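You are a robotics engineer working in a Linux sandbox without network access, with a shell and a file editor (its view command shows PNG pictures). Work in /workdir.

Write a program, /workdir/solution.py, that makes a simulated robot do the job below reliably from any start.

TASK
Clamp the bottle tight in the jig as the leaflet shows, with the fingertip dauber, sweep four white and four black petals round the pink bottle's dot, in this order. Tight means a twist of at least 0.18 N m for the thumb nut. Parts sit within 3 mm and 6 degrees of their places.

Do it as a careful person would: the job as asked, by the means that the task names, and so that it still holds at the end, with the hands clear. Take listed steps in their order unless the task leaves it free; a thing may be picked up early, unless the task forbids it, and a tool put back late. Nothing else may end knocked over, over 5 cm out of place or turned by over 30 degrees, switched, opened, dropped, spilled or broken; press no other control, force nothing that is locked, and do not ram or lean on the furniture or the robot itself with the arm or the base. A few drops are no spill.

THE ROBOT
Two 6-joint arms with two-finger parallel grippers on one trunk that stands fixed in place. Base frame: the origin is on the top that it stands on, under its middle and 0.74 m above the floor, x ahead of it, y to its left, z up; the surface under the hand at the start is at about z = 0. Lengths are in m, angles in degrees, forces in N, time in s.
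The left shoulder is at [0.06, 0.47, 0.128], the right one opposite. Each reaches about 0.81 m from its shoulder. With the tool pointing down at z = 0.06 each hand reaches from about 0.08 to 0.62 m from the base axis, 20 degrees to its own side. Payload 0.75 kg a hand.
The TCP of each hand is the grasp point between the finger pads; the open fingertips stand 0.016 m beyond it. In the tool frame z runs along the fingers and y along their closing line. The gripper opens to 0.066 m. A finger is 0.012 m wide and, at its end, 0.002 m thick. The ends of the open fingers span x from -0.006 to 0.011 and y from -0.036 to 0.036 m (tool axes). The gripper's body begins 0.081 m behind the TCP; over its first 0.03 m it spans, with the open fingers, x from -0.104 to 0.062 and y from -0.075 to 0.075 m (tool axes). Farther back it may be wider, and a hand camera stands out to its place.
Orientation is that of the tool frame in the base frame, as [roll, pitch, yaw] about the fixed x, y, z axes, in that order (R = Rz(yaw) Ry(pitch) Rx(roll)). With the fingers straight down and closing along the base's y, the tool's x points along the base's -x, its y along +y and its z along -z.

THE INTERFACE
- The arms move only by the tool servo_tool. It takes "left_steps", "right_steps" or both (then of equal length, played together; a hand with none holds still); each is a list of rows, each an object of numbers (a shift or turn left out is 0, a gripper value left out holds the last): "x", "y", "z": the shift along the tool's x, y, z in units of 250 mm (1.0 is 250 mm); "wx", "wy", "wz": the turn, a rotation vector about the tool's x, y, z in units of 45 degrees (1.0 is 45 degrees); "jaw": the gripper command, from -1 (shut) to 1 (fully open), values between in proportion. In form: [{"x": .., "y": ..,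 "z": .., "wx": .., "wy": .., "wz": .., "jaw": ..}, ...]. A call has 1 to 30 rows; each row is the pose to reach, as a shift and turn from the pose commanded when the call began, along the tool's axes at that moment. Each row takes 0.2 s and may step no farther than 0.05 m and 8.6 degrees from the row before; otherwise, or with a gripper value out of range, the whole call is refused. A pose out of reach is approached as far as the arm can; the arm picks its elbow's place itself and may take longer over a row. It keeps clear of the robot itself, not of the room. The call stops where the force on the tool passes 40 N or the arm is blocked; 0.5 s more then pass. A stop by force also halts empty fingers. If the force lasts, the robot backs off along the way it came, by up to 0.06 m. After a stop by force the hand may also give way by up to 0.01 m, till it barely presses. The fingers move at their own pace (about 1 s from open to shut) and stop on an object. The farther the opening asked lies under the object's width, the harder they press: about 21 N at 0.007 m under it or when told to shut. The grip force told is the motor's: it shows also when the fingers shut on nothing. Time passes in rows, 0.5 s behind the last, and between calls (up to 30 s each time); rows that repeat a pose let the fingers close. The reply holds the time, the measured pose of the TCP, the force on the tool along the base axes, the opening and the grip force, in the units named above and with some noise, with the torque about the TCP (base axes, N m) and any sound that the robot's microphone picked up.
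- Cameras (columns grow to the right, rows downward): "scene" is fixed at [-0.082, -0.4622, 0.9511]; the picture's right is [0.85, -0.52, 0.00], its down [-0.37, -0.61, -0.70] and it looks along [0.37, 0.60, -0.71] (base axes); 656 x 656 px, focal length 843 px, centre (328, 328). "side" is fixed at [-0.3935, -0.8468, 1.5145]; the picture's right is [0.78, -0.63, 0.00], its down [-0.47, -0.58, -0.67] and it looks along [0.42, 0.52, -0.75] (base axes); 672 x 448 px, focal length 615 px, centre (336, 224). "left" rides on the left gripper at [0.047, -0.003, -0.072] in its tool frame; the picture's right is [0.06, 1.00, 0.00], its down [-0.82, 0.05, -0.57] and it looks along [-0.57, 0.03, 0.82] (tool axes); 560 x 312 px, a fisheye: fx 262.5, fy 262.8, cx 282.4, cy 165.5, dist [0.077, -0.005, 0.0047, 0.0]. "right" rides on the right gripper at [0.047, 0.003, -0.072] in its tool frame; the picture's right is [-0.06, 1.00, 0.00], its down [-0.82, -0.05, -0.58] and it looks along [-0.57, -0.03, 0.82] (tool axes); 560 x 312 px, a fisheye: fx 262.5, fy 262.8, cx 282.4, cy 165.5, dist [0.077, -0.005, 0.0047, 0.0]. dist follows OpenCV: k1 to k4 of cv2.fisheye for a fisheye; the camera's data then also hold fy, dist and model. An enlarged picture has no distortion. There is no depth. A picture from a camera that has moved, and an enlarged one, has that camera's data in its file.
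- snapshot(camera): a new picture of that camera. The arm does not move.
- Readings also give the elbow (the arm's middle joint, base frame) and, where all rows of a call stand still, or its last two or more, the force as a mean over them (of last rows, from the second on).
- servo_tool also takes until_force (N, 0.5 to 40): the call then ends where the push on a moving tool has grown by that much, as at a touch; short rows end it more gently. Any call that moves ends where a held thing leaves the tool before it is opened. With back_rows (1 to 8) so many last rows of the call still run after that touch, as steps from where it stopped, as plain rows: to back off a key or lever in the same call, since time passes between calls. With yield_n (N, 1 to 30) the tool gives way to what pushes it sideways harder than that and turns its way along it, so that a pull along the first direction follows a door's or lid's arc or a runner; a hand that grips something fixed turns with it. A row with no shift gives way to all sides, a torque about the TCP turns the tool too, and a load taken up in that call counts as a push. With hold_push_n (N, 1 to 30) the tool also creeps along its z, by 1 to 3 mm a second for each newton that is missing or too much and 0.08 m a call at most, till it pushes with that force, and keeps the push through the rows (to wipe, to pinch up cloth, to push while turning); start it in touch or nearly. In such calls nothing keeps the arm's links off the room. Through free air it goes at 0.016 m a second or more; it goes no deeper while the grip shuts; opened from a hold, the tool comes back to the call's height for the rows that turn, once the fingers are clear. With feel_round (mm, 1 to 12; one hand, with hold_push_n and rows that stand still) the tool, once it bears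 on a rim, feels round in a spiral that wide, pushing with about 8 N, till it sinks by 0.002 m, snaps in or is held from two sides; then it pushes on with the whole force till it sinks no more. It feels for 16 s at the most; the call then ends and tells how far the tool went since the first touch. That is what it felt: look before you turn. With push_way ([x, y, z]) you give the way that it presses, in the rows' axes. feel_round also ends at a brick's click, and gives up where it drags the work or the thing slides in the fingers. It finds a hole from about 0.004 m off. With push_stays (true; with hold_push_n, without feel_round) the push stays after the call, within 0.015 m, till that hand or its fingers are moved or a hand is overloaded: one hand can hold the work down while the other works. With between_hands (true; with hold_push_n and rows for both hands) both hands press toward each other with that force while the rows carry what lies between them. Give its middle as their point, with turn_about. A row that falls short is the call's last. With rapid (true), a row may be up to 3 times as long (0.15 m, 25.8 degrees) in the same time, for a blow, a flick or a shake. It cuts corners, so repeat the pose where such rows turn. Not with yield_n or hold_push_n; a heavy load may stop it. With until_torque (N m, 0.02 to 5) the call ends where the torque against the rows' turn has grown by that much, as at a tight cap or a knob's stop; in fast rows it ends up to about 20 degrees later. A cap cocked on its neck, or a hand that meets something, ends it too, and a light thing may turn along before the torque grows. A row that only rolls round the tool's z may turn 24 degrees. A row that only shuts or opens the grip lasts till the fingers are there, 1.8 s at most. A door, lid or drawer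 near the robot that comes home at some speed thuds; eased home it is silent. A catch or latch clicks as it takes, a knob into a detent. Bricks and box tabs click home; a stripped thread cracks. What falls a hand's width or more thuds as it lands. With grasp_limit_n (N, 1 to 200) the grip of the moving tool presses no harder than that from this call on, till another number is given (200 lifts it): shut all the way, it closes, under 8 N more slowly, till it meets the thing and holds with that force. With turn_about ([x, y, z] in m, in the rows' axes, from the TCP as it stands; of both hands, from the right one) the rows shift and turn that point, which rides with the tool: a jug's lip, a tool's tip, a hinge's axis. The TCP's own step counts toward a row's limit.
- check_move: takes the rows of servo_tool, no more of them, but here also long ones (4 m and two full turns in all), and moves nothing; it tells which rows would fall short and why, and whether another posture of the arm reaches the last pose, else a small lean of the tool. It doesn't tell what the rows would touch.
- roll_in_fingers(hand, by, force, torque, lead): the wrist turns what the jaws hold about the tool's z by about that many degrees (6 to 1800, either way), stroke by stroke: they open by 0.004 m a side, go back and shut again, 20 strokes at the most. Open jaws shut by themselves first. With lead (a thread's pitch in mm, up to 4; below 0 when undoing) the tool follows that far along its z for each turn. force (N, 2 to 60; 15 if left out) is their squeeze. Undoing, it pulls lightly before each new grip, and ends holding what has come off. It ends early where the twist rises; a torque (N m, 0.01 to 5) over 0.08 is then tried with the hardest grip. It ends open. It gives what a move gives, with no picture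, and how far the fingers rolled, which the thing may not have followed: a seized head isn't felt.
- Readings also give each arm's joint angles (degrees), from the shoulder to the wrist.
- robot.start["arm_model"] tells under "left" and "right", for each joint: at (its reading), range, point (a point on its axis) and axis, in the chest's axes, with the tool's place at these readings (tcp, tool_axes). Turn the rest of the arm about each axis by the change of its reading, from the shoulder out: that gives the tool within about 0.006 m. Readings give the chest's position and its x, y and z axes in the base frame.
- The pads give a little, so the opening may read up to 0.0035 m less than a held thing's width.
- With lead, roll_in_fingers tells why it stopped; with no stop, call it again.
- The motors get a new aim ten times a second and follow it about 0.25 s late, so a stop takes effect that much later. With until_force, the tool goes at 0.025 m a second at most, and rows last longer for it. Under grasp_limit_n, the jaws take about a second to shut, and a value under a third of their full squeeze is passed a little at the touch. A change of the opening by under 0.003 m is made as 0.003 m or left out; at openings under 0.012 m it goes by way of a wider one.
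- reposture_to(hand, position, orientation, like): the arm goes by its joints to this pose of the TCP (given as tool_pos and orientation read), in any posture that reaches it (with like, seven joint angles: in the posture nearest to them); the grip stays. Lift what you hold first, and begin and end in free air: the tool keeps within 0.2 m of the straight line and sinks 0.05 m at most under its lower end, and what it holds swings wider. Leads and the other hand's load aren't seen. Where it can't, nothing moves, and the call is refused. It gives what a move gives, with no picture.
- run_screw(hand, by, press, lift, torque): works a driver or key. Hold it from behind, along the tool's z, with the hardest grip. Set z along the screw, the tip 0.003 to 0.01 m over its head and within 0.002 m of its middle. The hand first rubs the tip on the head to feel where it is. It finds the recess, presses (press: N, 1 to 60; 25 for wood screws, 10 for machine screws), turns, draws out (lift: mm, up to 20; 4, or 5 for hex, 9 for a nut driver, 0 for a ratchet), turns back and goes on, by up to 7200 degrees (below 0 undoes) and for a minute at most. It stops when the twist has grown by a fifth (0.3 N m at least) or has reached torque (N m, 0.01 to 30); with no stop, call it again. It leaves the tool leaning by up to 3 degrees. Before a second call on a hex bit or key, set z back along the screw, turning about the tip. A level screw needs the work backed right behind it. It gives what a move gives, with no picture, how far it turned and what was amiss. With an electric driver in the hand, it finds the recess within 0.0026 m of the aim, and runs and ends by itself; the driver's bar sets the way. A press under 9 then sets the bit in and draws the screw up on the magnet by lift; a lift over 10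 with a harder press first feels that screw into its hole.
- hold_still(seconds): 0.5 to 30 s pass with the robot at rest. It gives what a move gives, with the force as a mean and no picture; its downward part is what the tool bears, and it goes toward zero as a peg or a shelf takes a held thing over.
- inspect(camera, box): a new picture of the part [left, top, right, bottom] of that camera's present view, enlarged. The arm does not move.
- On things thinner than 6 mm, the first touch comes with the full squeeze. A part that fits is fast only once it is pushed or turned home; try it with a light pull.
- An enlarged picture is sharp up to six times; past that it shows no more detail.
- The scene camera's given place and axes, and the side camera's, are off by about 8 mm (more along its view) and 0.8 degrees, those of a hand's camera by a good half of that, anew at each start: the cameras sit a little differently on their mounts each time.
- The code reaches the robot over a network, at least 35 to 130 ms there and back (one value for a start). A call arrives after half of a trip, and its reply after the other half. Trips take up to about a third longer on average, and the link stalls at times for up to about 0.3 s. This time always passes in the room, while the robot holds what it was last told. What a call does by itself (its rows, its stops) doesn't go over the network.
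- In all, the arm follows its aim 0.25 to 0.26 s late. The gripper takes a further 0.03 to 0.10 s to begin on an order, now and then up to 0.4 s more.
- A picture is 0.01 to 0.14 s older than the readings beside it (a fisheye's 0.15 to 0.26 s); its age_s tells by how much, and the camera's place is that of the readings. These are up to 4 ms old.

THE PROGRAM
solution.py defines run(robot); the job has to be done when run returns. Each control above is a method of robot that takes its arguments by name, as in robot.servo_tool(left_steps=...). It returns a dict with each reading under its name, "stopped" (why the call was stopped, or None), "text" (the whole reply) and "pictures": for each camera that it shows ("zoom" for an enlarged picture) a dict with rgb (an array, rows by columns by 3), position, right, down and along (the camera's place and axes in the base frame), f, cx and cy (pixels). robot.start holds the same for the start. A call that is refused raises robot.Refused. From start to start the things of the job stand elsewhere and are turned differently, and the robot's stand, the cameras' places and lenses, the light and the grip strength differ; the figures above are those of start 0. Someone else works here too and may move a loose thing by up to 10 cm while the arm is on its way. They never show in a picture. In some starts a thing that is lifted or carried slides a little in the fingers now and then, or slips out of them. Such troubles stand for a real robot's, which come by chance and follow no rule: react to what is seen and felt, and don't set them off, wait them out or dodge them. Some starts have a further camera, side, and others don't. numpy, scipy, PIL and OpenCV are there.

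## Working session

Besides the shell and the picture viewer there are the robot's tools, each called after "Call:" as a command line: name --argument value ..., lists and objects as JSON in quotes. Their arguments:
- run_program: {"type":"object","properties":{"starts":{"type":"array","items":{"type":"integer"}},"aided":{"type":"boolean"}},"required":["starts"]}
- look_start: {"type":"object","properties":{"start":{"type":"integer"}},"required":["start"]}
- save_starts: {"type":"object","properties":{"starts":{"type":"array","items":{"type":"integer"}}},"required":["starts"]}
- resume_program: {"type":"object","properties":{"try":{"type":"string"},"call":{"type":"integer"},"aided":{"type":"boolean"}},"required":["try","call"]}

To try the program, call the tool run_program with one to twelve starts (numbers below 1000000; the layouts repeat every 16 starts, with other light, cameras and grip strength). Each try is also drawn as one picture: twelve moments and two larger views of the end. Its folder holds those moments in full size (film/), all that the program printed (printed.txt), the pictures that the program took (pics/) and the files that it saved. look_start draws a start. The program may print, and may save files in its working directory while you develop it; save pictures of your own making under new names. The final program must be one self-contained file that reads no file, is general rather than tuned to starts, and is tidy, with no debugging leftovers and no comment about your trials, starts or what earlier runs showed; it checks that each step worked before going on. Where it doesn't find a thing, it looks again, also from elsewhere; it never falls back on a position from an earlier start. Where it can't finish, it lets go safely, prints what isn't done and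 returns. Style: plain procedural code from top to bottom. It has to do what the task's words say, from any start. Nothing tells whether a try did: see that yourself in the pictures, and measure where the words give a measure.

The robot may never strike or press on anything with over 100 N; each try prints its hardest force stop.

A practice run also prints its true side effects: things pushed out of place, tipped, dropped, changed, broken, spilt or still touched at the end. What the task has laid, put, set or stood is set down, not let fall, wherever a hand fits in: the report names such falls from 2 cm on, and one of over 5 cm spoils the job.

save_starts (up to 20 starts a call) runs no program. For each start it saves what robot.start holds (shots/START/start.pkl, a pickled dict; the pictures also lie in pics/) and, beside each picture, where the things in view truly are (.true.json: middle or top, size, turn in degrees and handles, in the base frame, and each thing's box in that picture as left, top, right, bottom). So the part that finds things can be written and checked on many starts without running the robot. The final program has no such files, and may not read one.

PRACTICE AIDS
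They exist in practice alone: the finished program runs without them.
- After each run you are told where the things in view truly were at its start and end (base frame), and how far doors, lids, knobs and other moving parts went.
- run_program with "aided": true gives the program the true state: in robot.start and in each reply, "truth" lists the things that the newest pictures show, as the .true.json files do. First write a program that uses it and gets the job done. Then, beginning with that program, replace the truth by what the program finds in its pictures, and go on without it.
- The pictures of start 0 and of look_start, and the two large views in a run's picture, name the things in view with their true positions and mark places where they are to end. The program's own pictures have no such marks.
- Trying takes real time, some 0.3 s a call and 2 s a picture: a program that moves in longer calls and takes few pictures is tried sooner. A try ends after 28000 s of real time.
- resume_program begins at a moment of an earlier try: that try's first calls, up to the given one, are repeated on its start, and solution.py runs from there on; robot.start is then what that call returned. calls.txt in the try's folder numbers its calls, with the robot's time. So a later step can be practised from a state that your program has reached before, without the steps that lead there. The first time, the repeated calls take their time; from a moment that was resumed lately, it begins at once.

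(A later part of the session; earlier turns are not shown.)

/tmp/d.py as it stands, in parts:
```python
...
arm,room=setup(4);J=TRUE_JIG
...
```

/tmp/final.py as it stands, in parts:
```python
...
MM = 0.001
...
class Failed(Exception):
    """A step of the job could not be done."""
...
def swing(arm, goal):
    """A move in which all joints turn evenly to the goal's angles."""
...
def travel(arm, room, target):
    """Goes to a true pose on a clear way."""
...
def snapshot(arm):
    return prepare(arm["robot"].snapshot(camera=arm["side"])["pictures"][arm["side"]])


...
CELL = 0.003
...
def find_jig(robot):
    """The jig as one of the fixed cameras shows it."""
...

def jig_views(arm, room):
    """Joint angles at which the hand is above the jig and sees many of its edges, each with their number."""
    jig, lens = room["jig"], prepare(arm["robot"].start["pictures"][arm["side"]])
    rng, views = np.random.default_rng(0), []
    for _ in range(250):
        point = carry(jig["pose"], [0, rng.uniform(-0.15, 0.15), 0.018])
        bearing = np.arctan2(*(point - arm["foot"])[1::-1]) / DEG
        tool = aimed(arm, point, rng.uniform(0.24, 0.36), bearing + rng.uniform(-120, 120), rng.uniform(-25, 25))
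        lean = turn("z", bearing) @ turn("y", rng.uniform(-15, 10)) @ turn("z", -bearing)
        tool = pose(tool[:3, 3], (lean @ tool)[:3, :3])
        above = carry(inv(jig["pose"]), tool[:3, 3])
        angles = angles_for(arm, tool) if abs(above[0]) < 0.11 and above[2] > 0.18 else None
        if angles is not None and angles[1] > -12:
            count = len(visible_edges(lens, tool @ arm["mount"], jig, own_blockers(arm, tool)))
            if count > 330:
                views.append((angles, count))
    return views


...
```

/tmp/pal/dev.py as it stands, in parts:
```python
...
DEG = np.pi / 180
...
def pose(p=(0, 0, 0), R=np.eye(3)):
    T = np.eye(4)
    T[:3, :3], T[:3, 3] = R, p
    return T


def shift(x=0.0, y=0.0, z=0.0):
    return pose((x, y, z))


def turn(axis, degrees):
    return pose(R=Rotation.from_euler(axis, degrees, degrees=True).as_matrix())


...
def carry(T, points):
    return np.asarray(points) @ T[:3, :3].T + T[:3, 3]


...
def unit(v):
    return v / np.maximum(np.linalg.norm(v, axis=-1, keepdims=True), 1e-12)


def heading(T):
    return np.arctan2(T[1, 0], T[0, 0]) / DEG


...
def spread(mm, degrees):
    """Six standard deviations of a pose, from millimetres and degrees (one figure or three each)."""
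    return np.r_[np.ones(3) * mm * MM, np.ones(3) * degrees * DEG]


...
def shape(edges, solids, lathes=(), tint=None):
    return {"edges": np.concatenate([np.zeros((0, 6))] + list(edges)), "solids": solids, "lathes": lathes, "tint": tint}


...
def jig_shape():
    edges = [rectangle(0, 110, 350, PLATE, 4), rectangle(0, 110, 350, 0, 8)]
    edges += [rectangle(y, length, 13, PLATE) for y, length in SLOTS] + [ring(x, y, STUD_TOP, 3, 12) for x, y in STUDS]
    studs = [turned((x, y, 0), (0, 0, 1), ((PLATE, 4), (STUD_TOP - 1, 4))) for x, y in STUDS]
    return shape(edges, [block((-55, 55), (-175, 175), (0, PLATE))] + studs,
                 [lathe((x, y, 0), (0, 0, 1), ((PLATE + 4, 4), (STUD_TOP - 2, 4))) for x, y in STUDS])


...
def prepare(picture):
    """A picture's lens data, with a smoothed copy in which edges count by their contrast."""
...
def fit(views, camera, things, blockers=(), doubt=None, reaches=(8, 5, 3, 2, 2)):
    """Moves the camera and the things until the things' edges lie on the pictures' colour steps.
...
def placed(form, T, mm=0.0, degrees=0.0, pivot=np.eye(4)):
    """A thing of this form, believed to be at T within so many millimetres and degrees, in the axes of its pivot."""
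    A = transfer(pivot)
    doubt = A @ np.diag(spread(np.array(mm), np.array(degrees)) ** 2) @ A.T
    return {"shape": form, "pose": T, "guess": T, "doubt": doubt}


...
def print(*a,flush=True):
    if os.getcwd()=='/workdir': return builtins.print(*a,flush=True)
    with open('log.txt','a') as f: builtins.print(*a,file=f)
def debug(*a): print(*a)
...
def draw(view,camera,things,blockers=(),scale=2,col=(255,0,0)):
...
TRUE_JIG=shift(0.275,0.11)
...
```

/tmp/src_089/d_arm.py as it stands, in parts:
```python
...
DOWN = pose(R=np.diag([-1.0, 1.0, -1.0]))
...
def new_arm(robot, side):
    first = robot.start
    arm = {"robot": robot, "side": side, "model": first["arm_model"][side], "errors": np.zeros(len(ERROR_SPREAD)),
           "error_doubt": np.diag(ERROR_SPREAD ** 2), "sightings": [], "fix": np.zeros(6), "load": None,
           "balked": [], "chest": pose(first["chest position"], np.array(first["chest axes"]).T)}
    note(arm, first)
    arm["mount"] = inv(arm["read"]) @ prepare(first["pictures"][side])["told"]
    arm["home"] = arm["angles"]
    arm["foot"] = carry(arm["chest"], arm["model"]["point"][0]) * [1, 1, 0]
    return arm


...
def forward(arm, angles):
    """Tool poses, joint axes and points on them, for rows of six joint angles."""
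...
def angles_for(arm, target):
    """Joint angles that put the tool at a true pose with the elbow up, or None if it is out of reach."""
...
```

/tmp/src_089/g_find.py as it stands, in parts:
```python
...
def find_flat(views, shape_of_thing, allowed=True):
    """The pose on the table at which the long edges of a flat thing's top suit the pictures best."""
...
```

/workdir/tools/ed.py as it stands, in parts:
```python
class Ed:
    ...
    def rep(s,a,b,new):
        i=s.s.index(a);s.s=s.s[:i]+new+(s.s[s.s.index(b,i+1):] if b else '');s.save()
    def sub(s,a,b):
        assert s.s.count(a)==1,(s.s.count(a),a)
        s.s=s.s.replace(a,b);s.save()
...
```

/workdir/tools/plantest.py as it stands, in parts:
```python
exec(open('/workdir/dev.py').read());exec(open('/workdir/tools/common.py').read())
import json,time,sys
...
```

View /tmp/v/n.png

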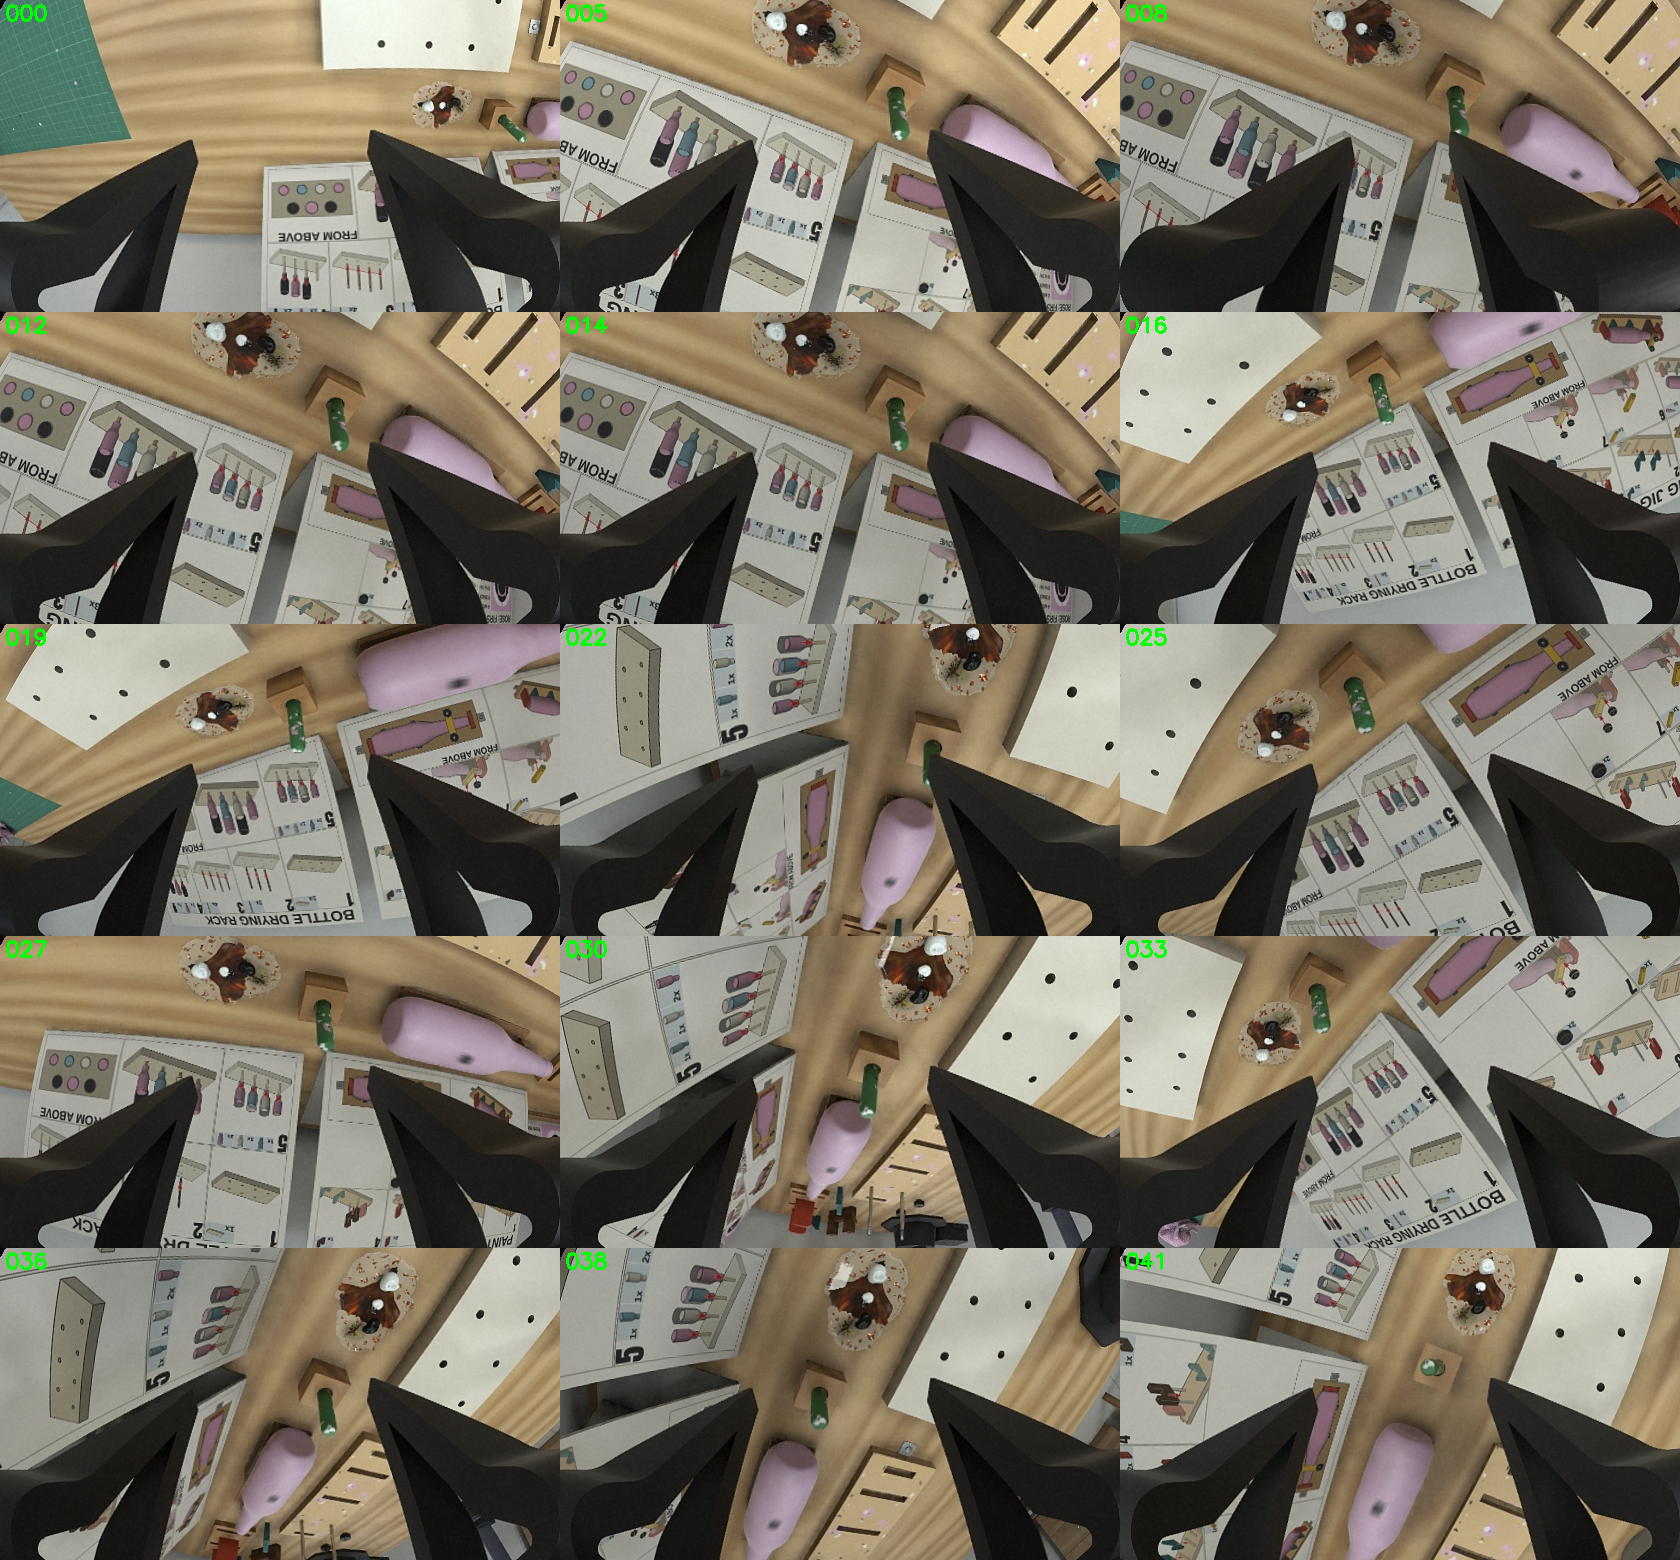

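View /tmp/v/ends.png

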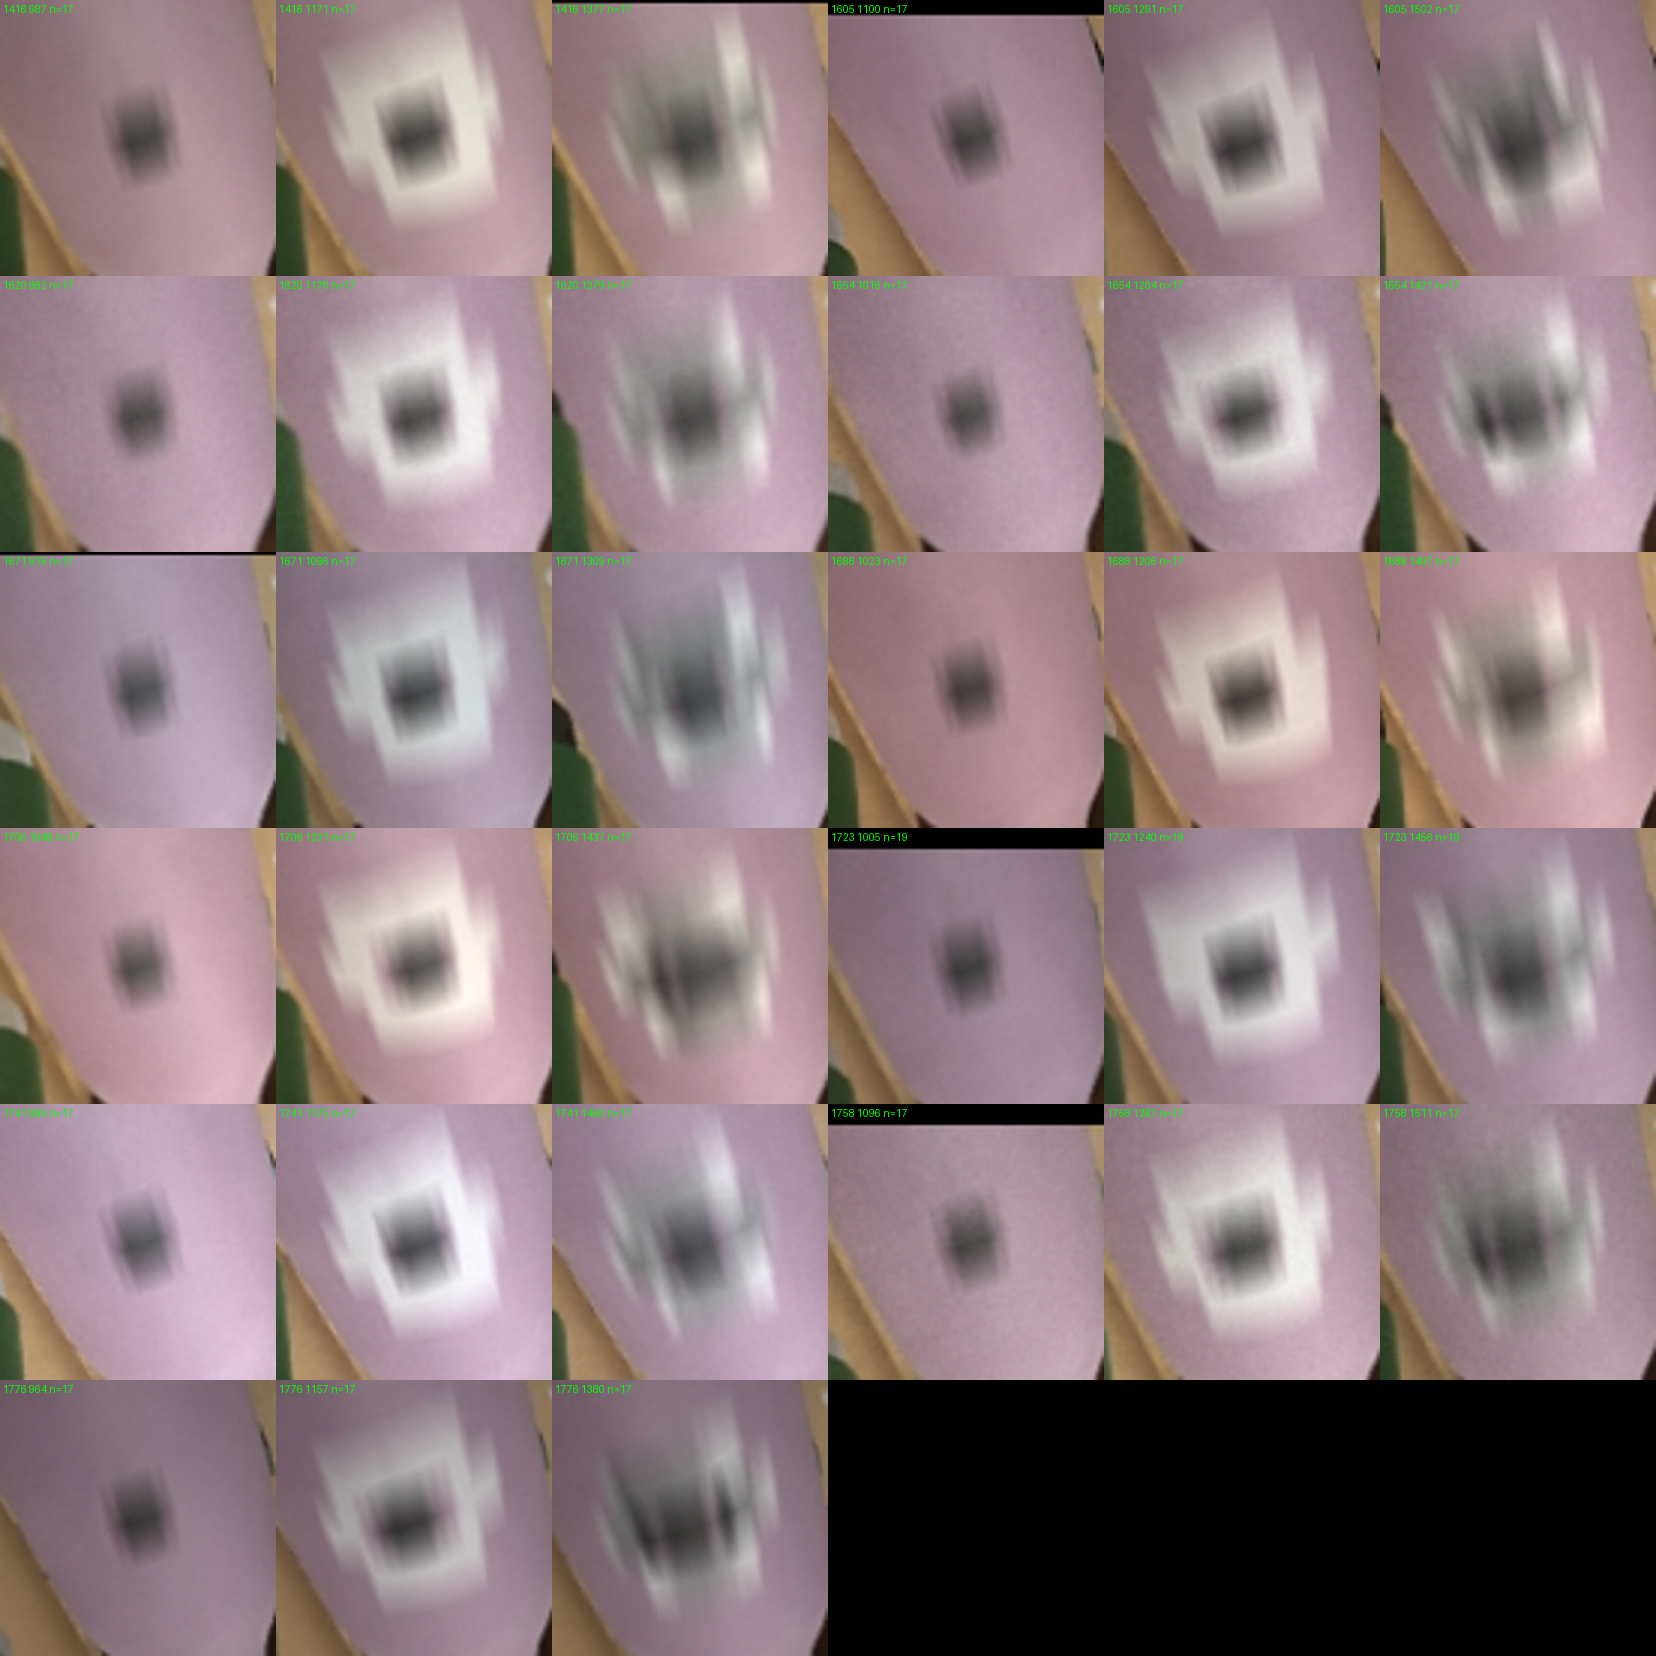

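Call:
save_starts --starts '[1635]'

```text
shots/1635: start.pkl, pics/000_scene.true.json, pics/000_right.true.json, pics/000_left.true.json, pics/000_side.true.json
```

```bash
cd /workdir; sed -n 1,58p src/g_find.py; sed -n 1,15p src/g_survey.py; cat src/[a-y]_*.py dev_hooks.py tools/common.py > /tmp/pal/dev.py; cat > /tmp/pal/j1.py <<'E'
import sys,json; sys.path.insert(0,'/tmp/pal')
import dev; from dev import *
def load(f):
    j=json.load(open(f[:-3]+'json')); j['rgb']=cv2.imread(f)[...,::-1].copy(); return j
if __name__=='__main__':
  ims=[]
  for n in ('000_scene','001_scene','000_side'):
    view=prepare(load('/workdir/runs/089_start1635/pics/%s.png'%n))
    jig = placed(jig_shape(), find_flat([view], jig_shape()), (30, 30, 0), (0, 0, 3))
    fit([view], view["told"], [jig], doubt=np.diag(spread(8, 0.8) ** 2))
    print(n,jig['match'],jig['pose'][:3,3],heading(jig['pose']))
    ims.append(cv2.resize(draw(view,view['camera'],[jig],scale=1),None,fx=656/view['rgb'].shape[0],fy=656/view['rgb'].shape[0])[:656])
  cv2.imwrite('/tmp/v/n.png',np.hstack(ims[1:])[...,::-1])
E
time python3 /tmp/pal/j1.py; grep -h "^jig by" runs/*/log.txt | awk '{print $3,substr($4,1,4)}' | sort | uniq -c; ls shots | wc -l
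```

```text
# ---------------------------------------------------------------- finding the jig and calibrating on it

CELL = 0.003
MAP_X, MAP_Y = np.meshgrid(np.arange(-0.1, 0.8, CELL), np.arange(-0.8, 0.8, CELL))


def shown_at(view, image, points):
    """An image's values where these points of the room lie in its view, and which of them it shows."""
    points = carry(inv(view["camera"]), points)
    pixels = project(view, points)
    shown = in_frame(view, pixels) & (unit(points)[..., 2] > 0.4) & (sample(view["open"], pixels) > 0)
    return sample(image, pixels), shown


def level(z):
    return np.stack([MAP_X, MAP_Y, np.full_like(MAP_X, z)], -1)


def share(views, images, points):
    """The mean of the images' values at points, over the views that show them; a lone view counts less."""
    values, shown = map(np.array, zip(*[shown_at(view, image, points) for view, image in zip(views, images)]))
    return (values * shown).sum(0) / (shown.sum(0) + 0.3)


def find_flat(views, shape_of_thing, allowed=True):
    """The pose on the table at which the long edges of a flat thing's top suit the pictures best."""
    heights, counts = np.unique(shape_of_thing["edges"][:, 2], return_counts=True)
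    edges = shape_of_thing["edges"][shape_of_thing["edges"][:, 2] == heights[counts.argmax()]][::4]
    laid_out = [shown_at(view, view["image"], level(edges[0, 2])) for view in views]
    maps = sum(edge_maps({"image": image}, 1) * shown for image, shown in laid_out)
    maps = maps / (sum(shown for _, shown in laid_out) + 0.3)
    border = int(np.linalg.norm(edges[:, :2], axis=1).max() / CELL) + 2
    maps = np.pad(np.float32(maps * allowed), ((0, 0), (border, border), (border, border)))
    rows, columns = MAP_X.shape
    results = []
    for yaw in range(0, 360, 2):
        R = turn("z", yaw)[:3, :3]
        cells, along = np.round(edges[:, :3] @ R.T / CELL).astype(int) + border, edges[:, 3:] @ R.T
        bins = np.round(np.arctan2(-along[:, 0], along[:, 1]) * 8 / np.pi).astype(int) % 8
        merit = sum(maps[k, v:v + rows, u:u + columns] for k, (u, v, _) in zip(bins, cells))
        best = np.unravel_index(merit.argmax(), merit.shape)
        results.append((merit[best], shift(MAP_X[best], MAP_Y[best]) @ turn("z", yaw)))
    return max(results, key=lambda result: result[0])[1]


def find_jig(robot):
    """The jig as one of the fixed cameras shows it."""
    for camera in [name for name in ("scene", "side") if name in robot.start["pictures"]] * 2:
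        view = prepare(robot.snapshot(camera=camera)["pictures"][camera])
        jig = placed(jig_shape(), find_flat([view], jig_shape()), (30, 30, 0), (0, 0, 3))
        fit([view], view["told"], [jig], doubt=np.diag(spread(8, 0.8) ** 2))
        debug("jig by", camera, jig["match"], jig["pose"][:3, 3] / MM, heading(jig["pose"]))
        if jig["match"] > 0.55:
            return placed(jig["shape"], jig["pose"])
    raise Failed("the jig was not found")



# ---------------------------------------------------------------- surveying the table

# Places to look from: degrees inward from straight ahead of an arm's foot, distance from it, and the hand's lean.
NEAR_FAN = ((82, 0.27, 25), (62, 0.27, 25), (42, 0.27, 25), (22, 0.27, 25), (2, 0.27, 25))
FAR_FAN = ((5, 0.39, 10), (16, 0.4, -10), (28, 0.41, 10), (42, 0.41, -10), (52, 0.42, 10))


def blot(view, image, thing):
    """Clears the pixels of an image that a thing takes up in the view."""
    for body in thing["shape"]["solids"]:
        pixels = project(view, carry(inv(view["camera"]) @ thing["pose"], skin([body], 5)))
        cv2.fillConvexPoly(image, cv2.convexHull(pixels.round().astype(np.int32)), 0)


000_scene 0.6362515413070283 [ 0.54 -0.15 -0.  ] 93.57640605416944
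001_scene 0.6049382716049383 [ 0.54 -0.15 -0.  ] 93.98221540144203
000_side 0.9975062344139651 [ 0.26  0.12 -0.  ] 0.2530704293024387
      1 scene 0.70
      2 scene 0.75
      2 scene 0.77
      1 scene 0.82
      1 scene 0.83
      2 scene 0.95
      6 scene 0.96
     11 scene 0.97
     40 scene 0.98
     58 scene 0.99
      2 scene 1.0
119
real	0m3.674s
user	0m3.538s
sys	0m0.178s
```

View /tmp/v/n.png

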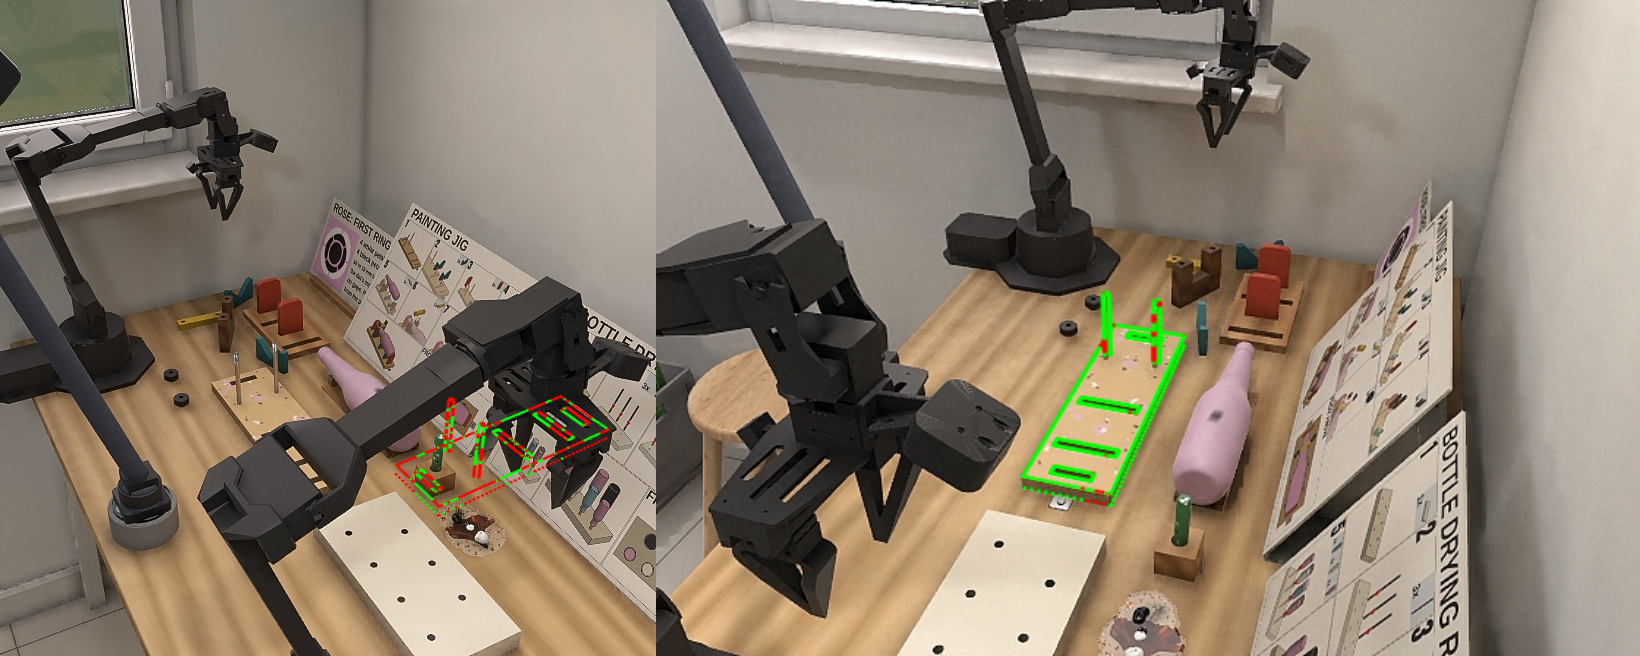

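```bash
cd /workdir; grep -n "def look_round" -A20 src/g_survey.py | cut -d- -f2-; grep -n "def angles_for" -A22 src/d_arm.py | cut -d- -f2-; grep -n "^def go_home" -A10 src/*.py | cut -d- -f3-; grep -n "^def follow" -A22 src/d_arm.py | cut -d- -f2-; cat > /tmp/pal/j2.py <<'E'
import sys,glob,pickle; sys.path.insert(0,'/tmp/pal')
import dev; from dev import *
class R: pass
pts=carry(TRUE_JIG,jig_shape()['edges'][::6,:3])
def segdist(p0,P,a,b):
    Q=np.linspace(a,b,14); d=unit(P-p0); v=Q-p0
    return np.linalg.norm(v[None]-(d@v.T)[...,None]*d[:,None],axis=-1).min(1)
def hid(arm,ang,eye):
    tools,axes,points=forward(arm,np.array([ang])); sh,el,wr=points[0,1],points[0,2],points[0,4]
    knee=sh+Rotation.from_rotvec(-11.3*DEG*axes[0,1]).apply(el-sh)
    return np.any([segdist(eye,pts,a,b)<r for a,b,r in((sh,knee,.025),(knee,el,.045),(el,wr,.035),(wr,tools[0,:3,3],.06))],0).mean()
C={'start':None}
for b,r,l in ((5,.39,10),(0,.39,10),(0,.41,10),(5,.39,-10),(-10,.39,10),(2,.27,25),(0,.2,25)): C[b,r,l]=None
out={k:[] for k in C}; names=[]
for f in sorted(glob.glob('/workdir/shots/*/start.pkl')):
    rb=R(); rb.start=pickle.load(open(f,'rb')); arm=new_arm(rb,'right'); eye=np.array(rb.start['pictures']['scene']['position']); names.append(f.split('/')[-2])
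    for k in C:
        ang=arm['angles'] if k=='start' else angles_for(arm,pose(arm['foot'])@turn('z',k[0])@shift(k[1],0,.25)@turn('y',k[2])@DOWN)
        out[k].append(hid(arm,ang,eye) if ang is not None else 9); C[k]=ang
for k,v in out.items(): print(k,np.round(C[k]) if C[k] is not None else None,np.percentile(v,[50,90,97,100]).round(2),'1635:',round(v[names.index('1635')],2))
print([(names[i],round(out['start'][i],2)) for i in np.argsort(out['start'])[::-1][:10]])
E
timeout 200 python3 /tmp/pal/j2.py
```

```text
47:def look_round(arm, room, fan, aside=0.0):
    """Views of the table from a fan of high places; aside, in degrees, gives other places than the usual ones."""
    views, inward = [], -np.sign(arm["foot"][1])
    for bearing, radius, lean in fan:
        place = pose(arm["foot"] + arm["errors"][10:] * MM) @ turn("z", inward * (bearing + aside))
        travel(arm, room, place @ shift(radius, 0, 0.25) @ turn("z", -2 * inward * aside) @ turn("y", lean) @ DOWN)
        view = snapshot(arm)
        sight_jig(arm, room, view)
        views.append(with_tones(arm, view))
        record("survey", arm, views[-1], jig=room["jig"]["pose"], foot=arm["foot"])
    return views


def find_walls(views):
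    """The robot's trunk and, where the wood ends in something pale, the wall at the left and the cards at the back."""
    paper, wood = (share(views, [of_colour(view, colour) for view in views], level(0)) for colour in (PAPER, WOOD))
    votes = paper - 3 * (wood > 0.5)
    back, left = (np.cumsum(np.flip(votes, axis), axis) for axis in (1, 0))
    walled = left.max(0) > 20
    wall = np.median(MAP_Y[::-1, 0][left.argmax(0)][walled]) / MM if walled.sum() > 30 else 900.0
    solids = [block((-600, 1000), (wall - margin, 1000), (z, 1000)) for margin, z in ((0, -10), (47, 250))]
123:def angles_for(arm, target):
    """Joint angles that put the tool at a true pose with the elbow up, or None if it is out of reach."""
    bearing = np.arctan2(*(target[:3, 3] - 0.19 * target[:3, 2] - arm["foot"])[1::-1]) / DEG
    angles = np.array([arm["model"]["axis"][0][2] * bearing, 10.0, 100.0, 0.0, 70.0, 0.0])
    tools, axes, _ = forward(arm, angles)
    angles[5] = wrap(heading(inv(tools[0]) @ target) * np.sign(axes[0, 5] @ tools[0, :3, 2]))
    for _ in range(20):
        tool = true_pose(arm, angles)
        gap = np.r_[target[:3, 3] - tool[:3, 3], to_vector(target @ inv(tool))[3:]]
        if np.abs(gap).max() < 1e-4:
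            angles[5] = wrap(angles[5])
            return angles if overreach(arm, angles)[0] < 0 else None
        rates = joint_rates(arm, angles)
        step = np.linalg.solve(rates.T @ rates + 1e-9 * np.eye(6), rates.T @ gap)
        angles = angles + step * min(1, 25 / np.abs(step).max())
    return None


def row(step):
    return dict(zip(("x", "y", "z", "wx", "wy", "wz"), map(float, np.r_[step[:3] / 0.25, step[3:] / DEG / 45])))


def play(arm, rows, **options):
src/e_plan.py:144:def go_home(arm, room):
    for angles in find_way(arm, room, arm["home"]):
        swing(arm, angles)
156:def follow(arm, path, rest=1, **options):
    """Plays tool poses, given relative to the present one, in as few calls as they need."""
    path, origin = list(path) + [path[-1]] * rest, np.eye(4)
    for first in range(0, len(path), 30):
        reply = play(arm, [row(to_vector(inv(origin) @ T)) for T in path[first:first + 30]], **options)
        origin = path[first:first + 30][-1]
        if reply["stopped"]:
            break
    return reply


def eased(step, pace=20.0, spin=6.0):
    """Shares of a step, row by row, that start and end gently: pace mm and spin degrees a row at most."""
    count = int(np.ceil(1.3 * max(np.linalg.norm(step[:3]) / MM / pace, np.linalg.norm(step[3:]) / DEG / spin, 0.1)))
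    s = np.arange(1, count + 1) / count
    return s - 0.3 * np.sin(2 * np.pi * s) / (2 * np.pi)


def glide(arm, target, pace=20.0, rest=1, **options):
    """A straight move to a true pose near by."""
    step = to_vector(inv(hand_pose(arm)) @ target)
    return follow(arm, [from_vector(step * s) for s in eased(step, pace)], rest, **options)

start [  0. -19.  91.  -0. 109.   0.] [0.   0.   0.43 0.61] 1635: 0.61
(5, 0.39, 10) [  5.  13.  69.  -0. 108.  -0.] [0.   0.   0.   0.19] 1635: 0.0
(0, 0.39, 10) [ -0.  13.  69.  -0. 108.  -0.] [0.   0.   0.   0.15] 1635: 0.0
(0, 0.41, 10) [ -0.  18.  62.  -0. 110.  -0.] [0.   0.   0.   0.04] 1635: 0.0
(5, 0.39, -10) [ 5. -1. 87. -0. 83. -0.] [0.   0.   0.32 0.49] 1635: 0.49
(-10, 0.39, 10) [-10.  13.  69.  -0. 108.  -0.] [0.   0.   0.   0.12] 1635: 0.0
(2, 0.27, 25) [  2.  -1.  91.  -0. 115.  -0.] [0.   0.   0.33 0.51] 1635: 0.51
(0, 0.2, 25) [ -0. -14. 105.  -0. 115.  -0.] [0.   0.   0.42 0.63] 1635: 0.63
[('1635', np.float64(0.61)), ('116', np.float64(0.56)), ('174', np.float64(0.43)), ('133', np.float64(0.43)), ('102', np.float64(0.43)), ('151', np.float64(0.43)), ('141', np.float64(0.32)), ('100', np.float64(0.27)), ('132', np.float64(0.02)), ('3', np.float64(0.0))]
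```

```bash
cd /workdir; python3 - <<'E'
import sys; sys.path.insert(0,'/workdir/tools')
from ed import Ed
fans='''# Places to look from: degrees inward from straight ahead of an arm's foot, distance from it, and the hand's lean.
NEAR_FAN = ((82, 0.27, 25), (62, 0.27, 25), (42, 0.27, 25), (22, 0.27, 25), (2, 0.27, 25))
FAR_FAN = ((5, 0.39, 10), (16, 0.4, -10), (28, 0.41, 10), (42, 0.41, -10), (52, 0.42, 10))
'''
e=Ed('g_survey.py')
e.sub(fans+'\n\n','')
e.sub('''    views, inward = [], -np.sign(arm["foot"][1])
    for bearing, radius, lean in fan:
        place = pose(arm["foot"] + arm["errors"][10:] * MM) @ turn("z", inward * (bearing + aside))
        travel(arm, room, place @ shift(radius, 0, 0.25) @ turn("z", -2 * inward * aside) @ turn("y", lean) @ DOWN)
''','''    views = []
    for place in fan:
        travel(arm, room, lookout(arm, *place, aside))
''')
e=Ed('g_find.py')
e.sub('''np.arange(-0.8, 0.8, CELL))

''','''np.arange(-0.8, 0.8, CELL))
'''+fans+'''

def lookout(arm, bearing, radius, lean, aside=0.0):
    """The tool's pose at a place to look from."""
    inward = -np.sign(arm["foot"][1])
    place = pose(arm["foot"] + arm["errors"][10:] * MM) @ turn("z", inward * (bearing + aside))
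    return place @ shift(radius, 0, 0.25) @ turn("z", -2 * inward * aside) @ turn("y", lean) @ DOWN

''')
e.rep('def find_jig(robot):','def jig_views','''def find_jig(arm):
    """The jig as a fixed camera shows it. Where it does not show clearly, the arm takes its elbow out of the view."""
    robot, seen = arm["robot"], []
    for camera in [name for name in ("scene", "scene", "side") if name in robot.start["pictures"]]:
        if len(seen) == 1:
            swing(arm, angles_for(arm, lookout(arm, *FAR_FAN[0])))
        view = prepare(robot.snapshot(camera=camera)["pictures"][camera])
        seen.append(placed(jig_shape(), find_flat([view], jig_shape()), (30, 30, 0), (0, 0, 3)))
        fit([view], view["told"], seen[-1:], doubt=np.diag(spread(8, 0.8) ** 2))
        debug("jig by", camera, seen[-1]["match"], seen[-1]["pose"][:3, 3] / MM, heading(seen[-1]["pose"]))
        if seen[-1]["match"] > 0.88:
            break
    jig = max(seen, key=lambda jig: jig["match"])
    if jig["match"] < 0.68:
        raise Failed("the jig was not found")
    return placed(jig["shape"], jig["pose"])


''')
Ed('k_main.py').sub('find_jig(robot)','find_jig(right)')
E
python3 tools/strip.py /tmp/final.py | tail -1; diff /tmp/solution_089.py /tmp/final.py; cat src/[a-y]_*.py dev_hooks.py tools/common.py > /tmp/pal/dev.py; cat > /tmp/pal/j3.py <<'E'
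import sys,glob,pickle; sys.path.insert(0,'/tmp/pal')
import dev; from dev import *
from multiprocessing import Pool
class R: pass
def one(f):
    st=pickle.load(open(f,'rb')); view=prepare(st['pictures']['scene'])
    rb=R(); rb.start=st; arm=new_arm(rb,'right'); ok=angles_for(arm,lookout(arm,*FAR_FAN[0])) is not None
    jig=placed(jig_shape(), find_flat([view], jig_shape()), (30, 30, 0), (0, 0, 3)); fit([view], view["told"], [jig], doubt=np.diag(spread(8, 0.8) ** 2))
    return round(float(jig['match']),2),f.split('/')[-2],round(float(np.linalg.norm(jig['pose'][:2,3]-[.275,.11])*1e3)),round(heading(jig['pose']),1),ok
if __name__=='__main__':
    res=sorted(Pool(2).map(one,glob.glob('/workdir/shots/*/start.pkl')))
    print(res[:12]); print('clear ones: worst place',max(r[2] for r in res if r[0]>.88),'worst turn',max(abs(r[3]) for r in res if r[0]>.88),'reachable',all(r[4] for r in res),len(res))
E
timeout 200 python3 /tmp/pal/j3.py
```

```text
2392 lines; longest 120 over 130: 0
1018a1019,1028
> # Places to look from: degrees inward from straight ahead of an arm's foot, distance from it, and the hand's lean.
> NEAR_FAN = ((82, 0.27, 25), (62, 0.27, 25), (42, 0.27, 25), (22, 0.27, 25), (2, 0.27, 25))
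> FAR_FAN = ((5, 0.39, 10), (16, 0.4, -10), (28, 0.41, 10), (42, 0.41, -10), (52, 0.42, 10))
> 
> 
> def lookout(arm, bearing, radius, lean, aside=0.0):
>     """The tool's pose at a place to look from."""
>     inward = -np.sign(arm["foot"][1])
>     place = pose(arm["foot"] + arm["errors"][10:] * MM) @ turn("z", inward * (bearing + aside))
>     return place @ shift(radius, 0, 0.25) @ turn("z", -2 * inward * aside) @ turn("y", lean) @ DOWN
1060,1062c1070,1075
< def find_jig(robot):
<     """The jig as one of the fixed cameras shows it."""
<     for camera in [name for name in ("scene", "side") if name in robot.start["pictures"]] * 2:
---
> def find_jig(arm):
>     """The jig as a fixed camera shows it. Where it does not show clearly, the arm takes its elbow out of the view."""
>     robot, seen = arm["robot"], []
>     for camera in [name for name in ("scene", "scene", "side") if name in robot.start["pictures"]]:
>         if len(seen) == 1:
>             swing(arm, angles_for(arm, lookout(arm, *FAR_FAN[0])))
1064,1068c1077,1084
<         jig = placed(jig_shape(), find_flat([view], jig_shape()), (30, 30, 0), (0, 0, 3))
<         fit([view], view["told"], [jig], doubt=np.diag(spread(8, 0.8) ** 2))
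<         if jig["match"] > 0.55:
<             return placed(jig["shape"], jig["pose"])
<     raise Failed("the jig was not found")
---
>         seen.append(placed(jig_shape(), find_flat([view], jig_shape()), (30, 30, 0), (0, 0, 3)))
>         fit([view], view["told"], seen[-1:], doubt=np.diag(spread(8, 0.8) ** 2))
>         if seen[-1]["match"] > 0.88:
>             break
>     jig = max(seen, key=lambda jig: jig["match"])
>     if jig["match"] < 0.68:
>         raise Failed("the jig was not found")
>     return placed(jig["shape"], jig["pose"])
1112,1116d1127
< # Places to look from: degrees inward from straight ahead of an arm's foot, distance from it, and the hand's lean.
< NEAR_FAN = ((82, 0.27, 25), (62, 0.27, 25), (42, 0.27, 25), (22, 0.27, 25), (2, 0.27, 25))
< FAR_FAN = ((5, 0.39, 10), (16, 0.4, -10), (28, 0.41, 10), (42, 0.41, -10), (52, 0.42, 10))
< 
< 
1157,1160c1168,1170
<     views, inward = [], -np.sign(arm["foot"][1])
<     for bearing, radius, lean in fan:
<         place = pose(arm["foot"] + arm["errors"][10:] * MM) @ turn("z", inward * (bearing + aside))
<         travel(arm, room, place @ shift(radius, 0, 0.25) @ turn("z", -2 * inward * aside) @ turn("y", lean) @ DOWN)
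---
>     views = []
>     for place in fan:
>         travel(arm, room, lookout(arm, *place, aside))
2340c2350
<         room["jig"] = find_jig(robot)
---
>         room["jig"] = find_jig(right)
[(0.64, '1635', 371, np.float64(93.6), True), (0.71, '174', 8, np.float64(-0.1), True), (0.76, '116', 11, np.float64(-0.4), True), (0.77, '102', 15, np.float64(0.1), True), (0.77, '151', 5, np.float64(-0.1), True), (0.82, '133', 11, np.float64(0.1), True), (0.96, '141', 27, np.float64(0.5), True), (0.96, '146', 15, np.float64(-0.6), True), (0.96, '150', 8, np.float64(-0.5), True), (0.97, '10', 11, np.float64(-0.3), True), (0.97, '12', 1, np.float64(-0.0), True), (0.97, '1416', 13, np.float64(-0.6), True)]
clear ones: worst place 29 worst turn 1.3 reachable True 119
```

```bash
cd /workdir; cp /tmp/final.py solution.py; cp /tmp/final.py /tmp/solution_090.py; rm -rf /tmp/src_090; cp -r src /tmp/src_090; python3 -m py_compile solution.py && md5sum solution.py; sed -n 1120,1134p solution.py; grep -n "debug\|pickle\|open(\|truth\|record(" solution.py
```

```text
4cda6866c363904cf9ac7017cb173264  solution.py
        visited.append(angles)
        view = snapshot(arm)
        sight_jig(arm, room, view, wide_search=True)
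    if len(arm["sightings"]) < 4:
        raise Failed("the %s camera does not make out the jig" % arm["side"])

# ---------------------------------------------------------------- surveying the table

def blot(view, image, thing):
    """Clears the pixels of an image that a thing takes up in the view."""
    for body in thing["shape"]["solids"]:
        pixels = project(view, carry(inv(view["camera"]) @ thing["pose"], skin([body], 5)))
        cv2.fillConvexPoly(image, cv2.convexHull(pixels.round().astype(np.int32)), 0)
```

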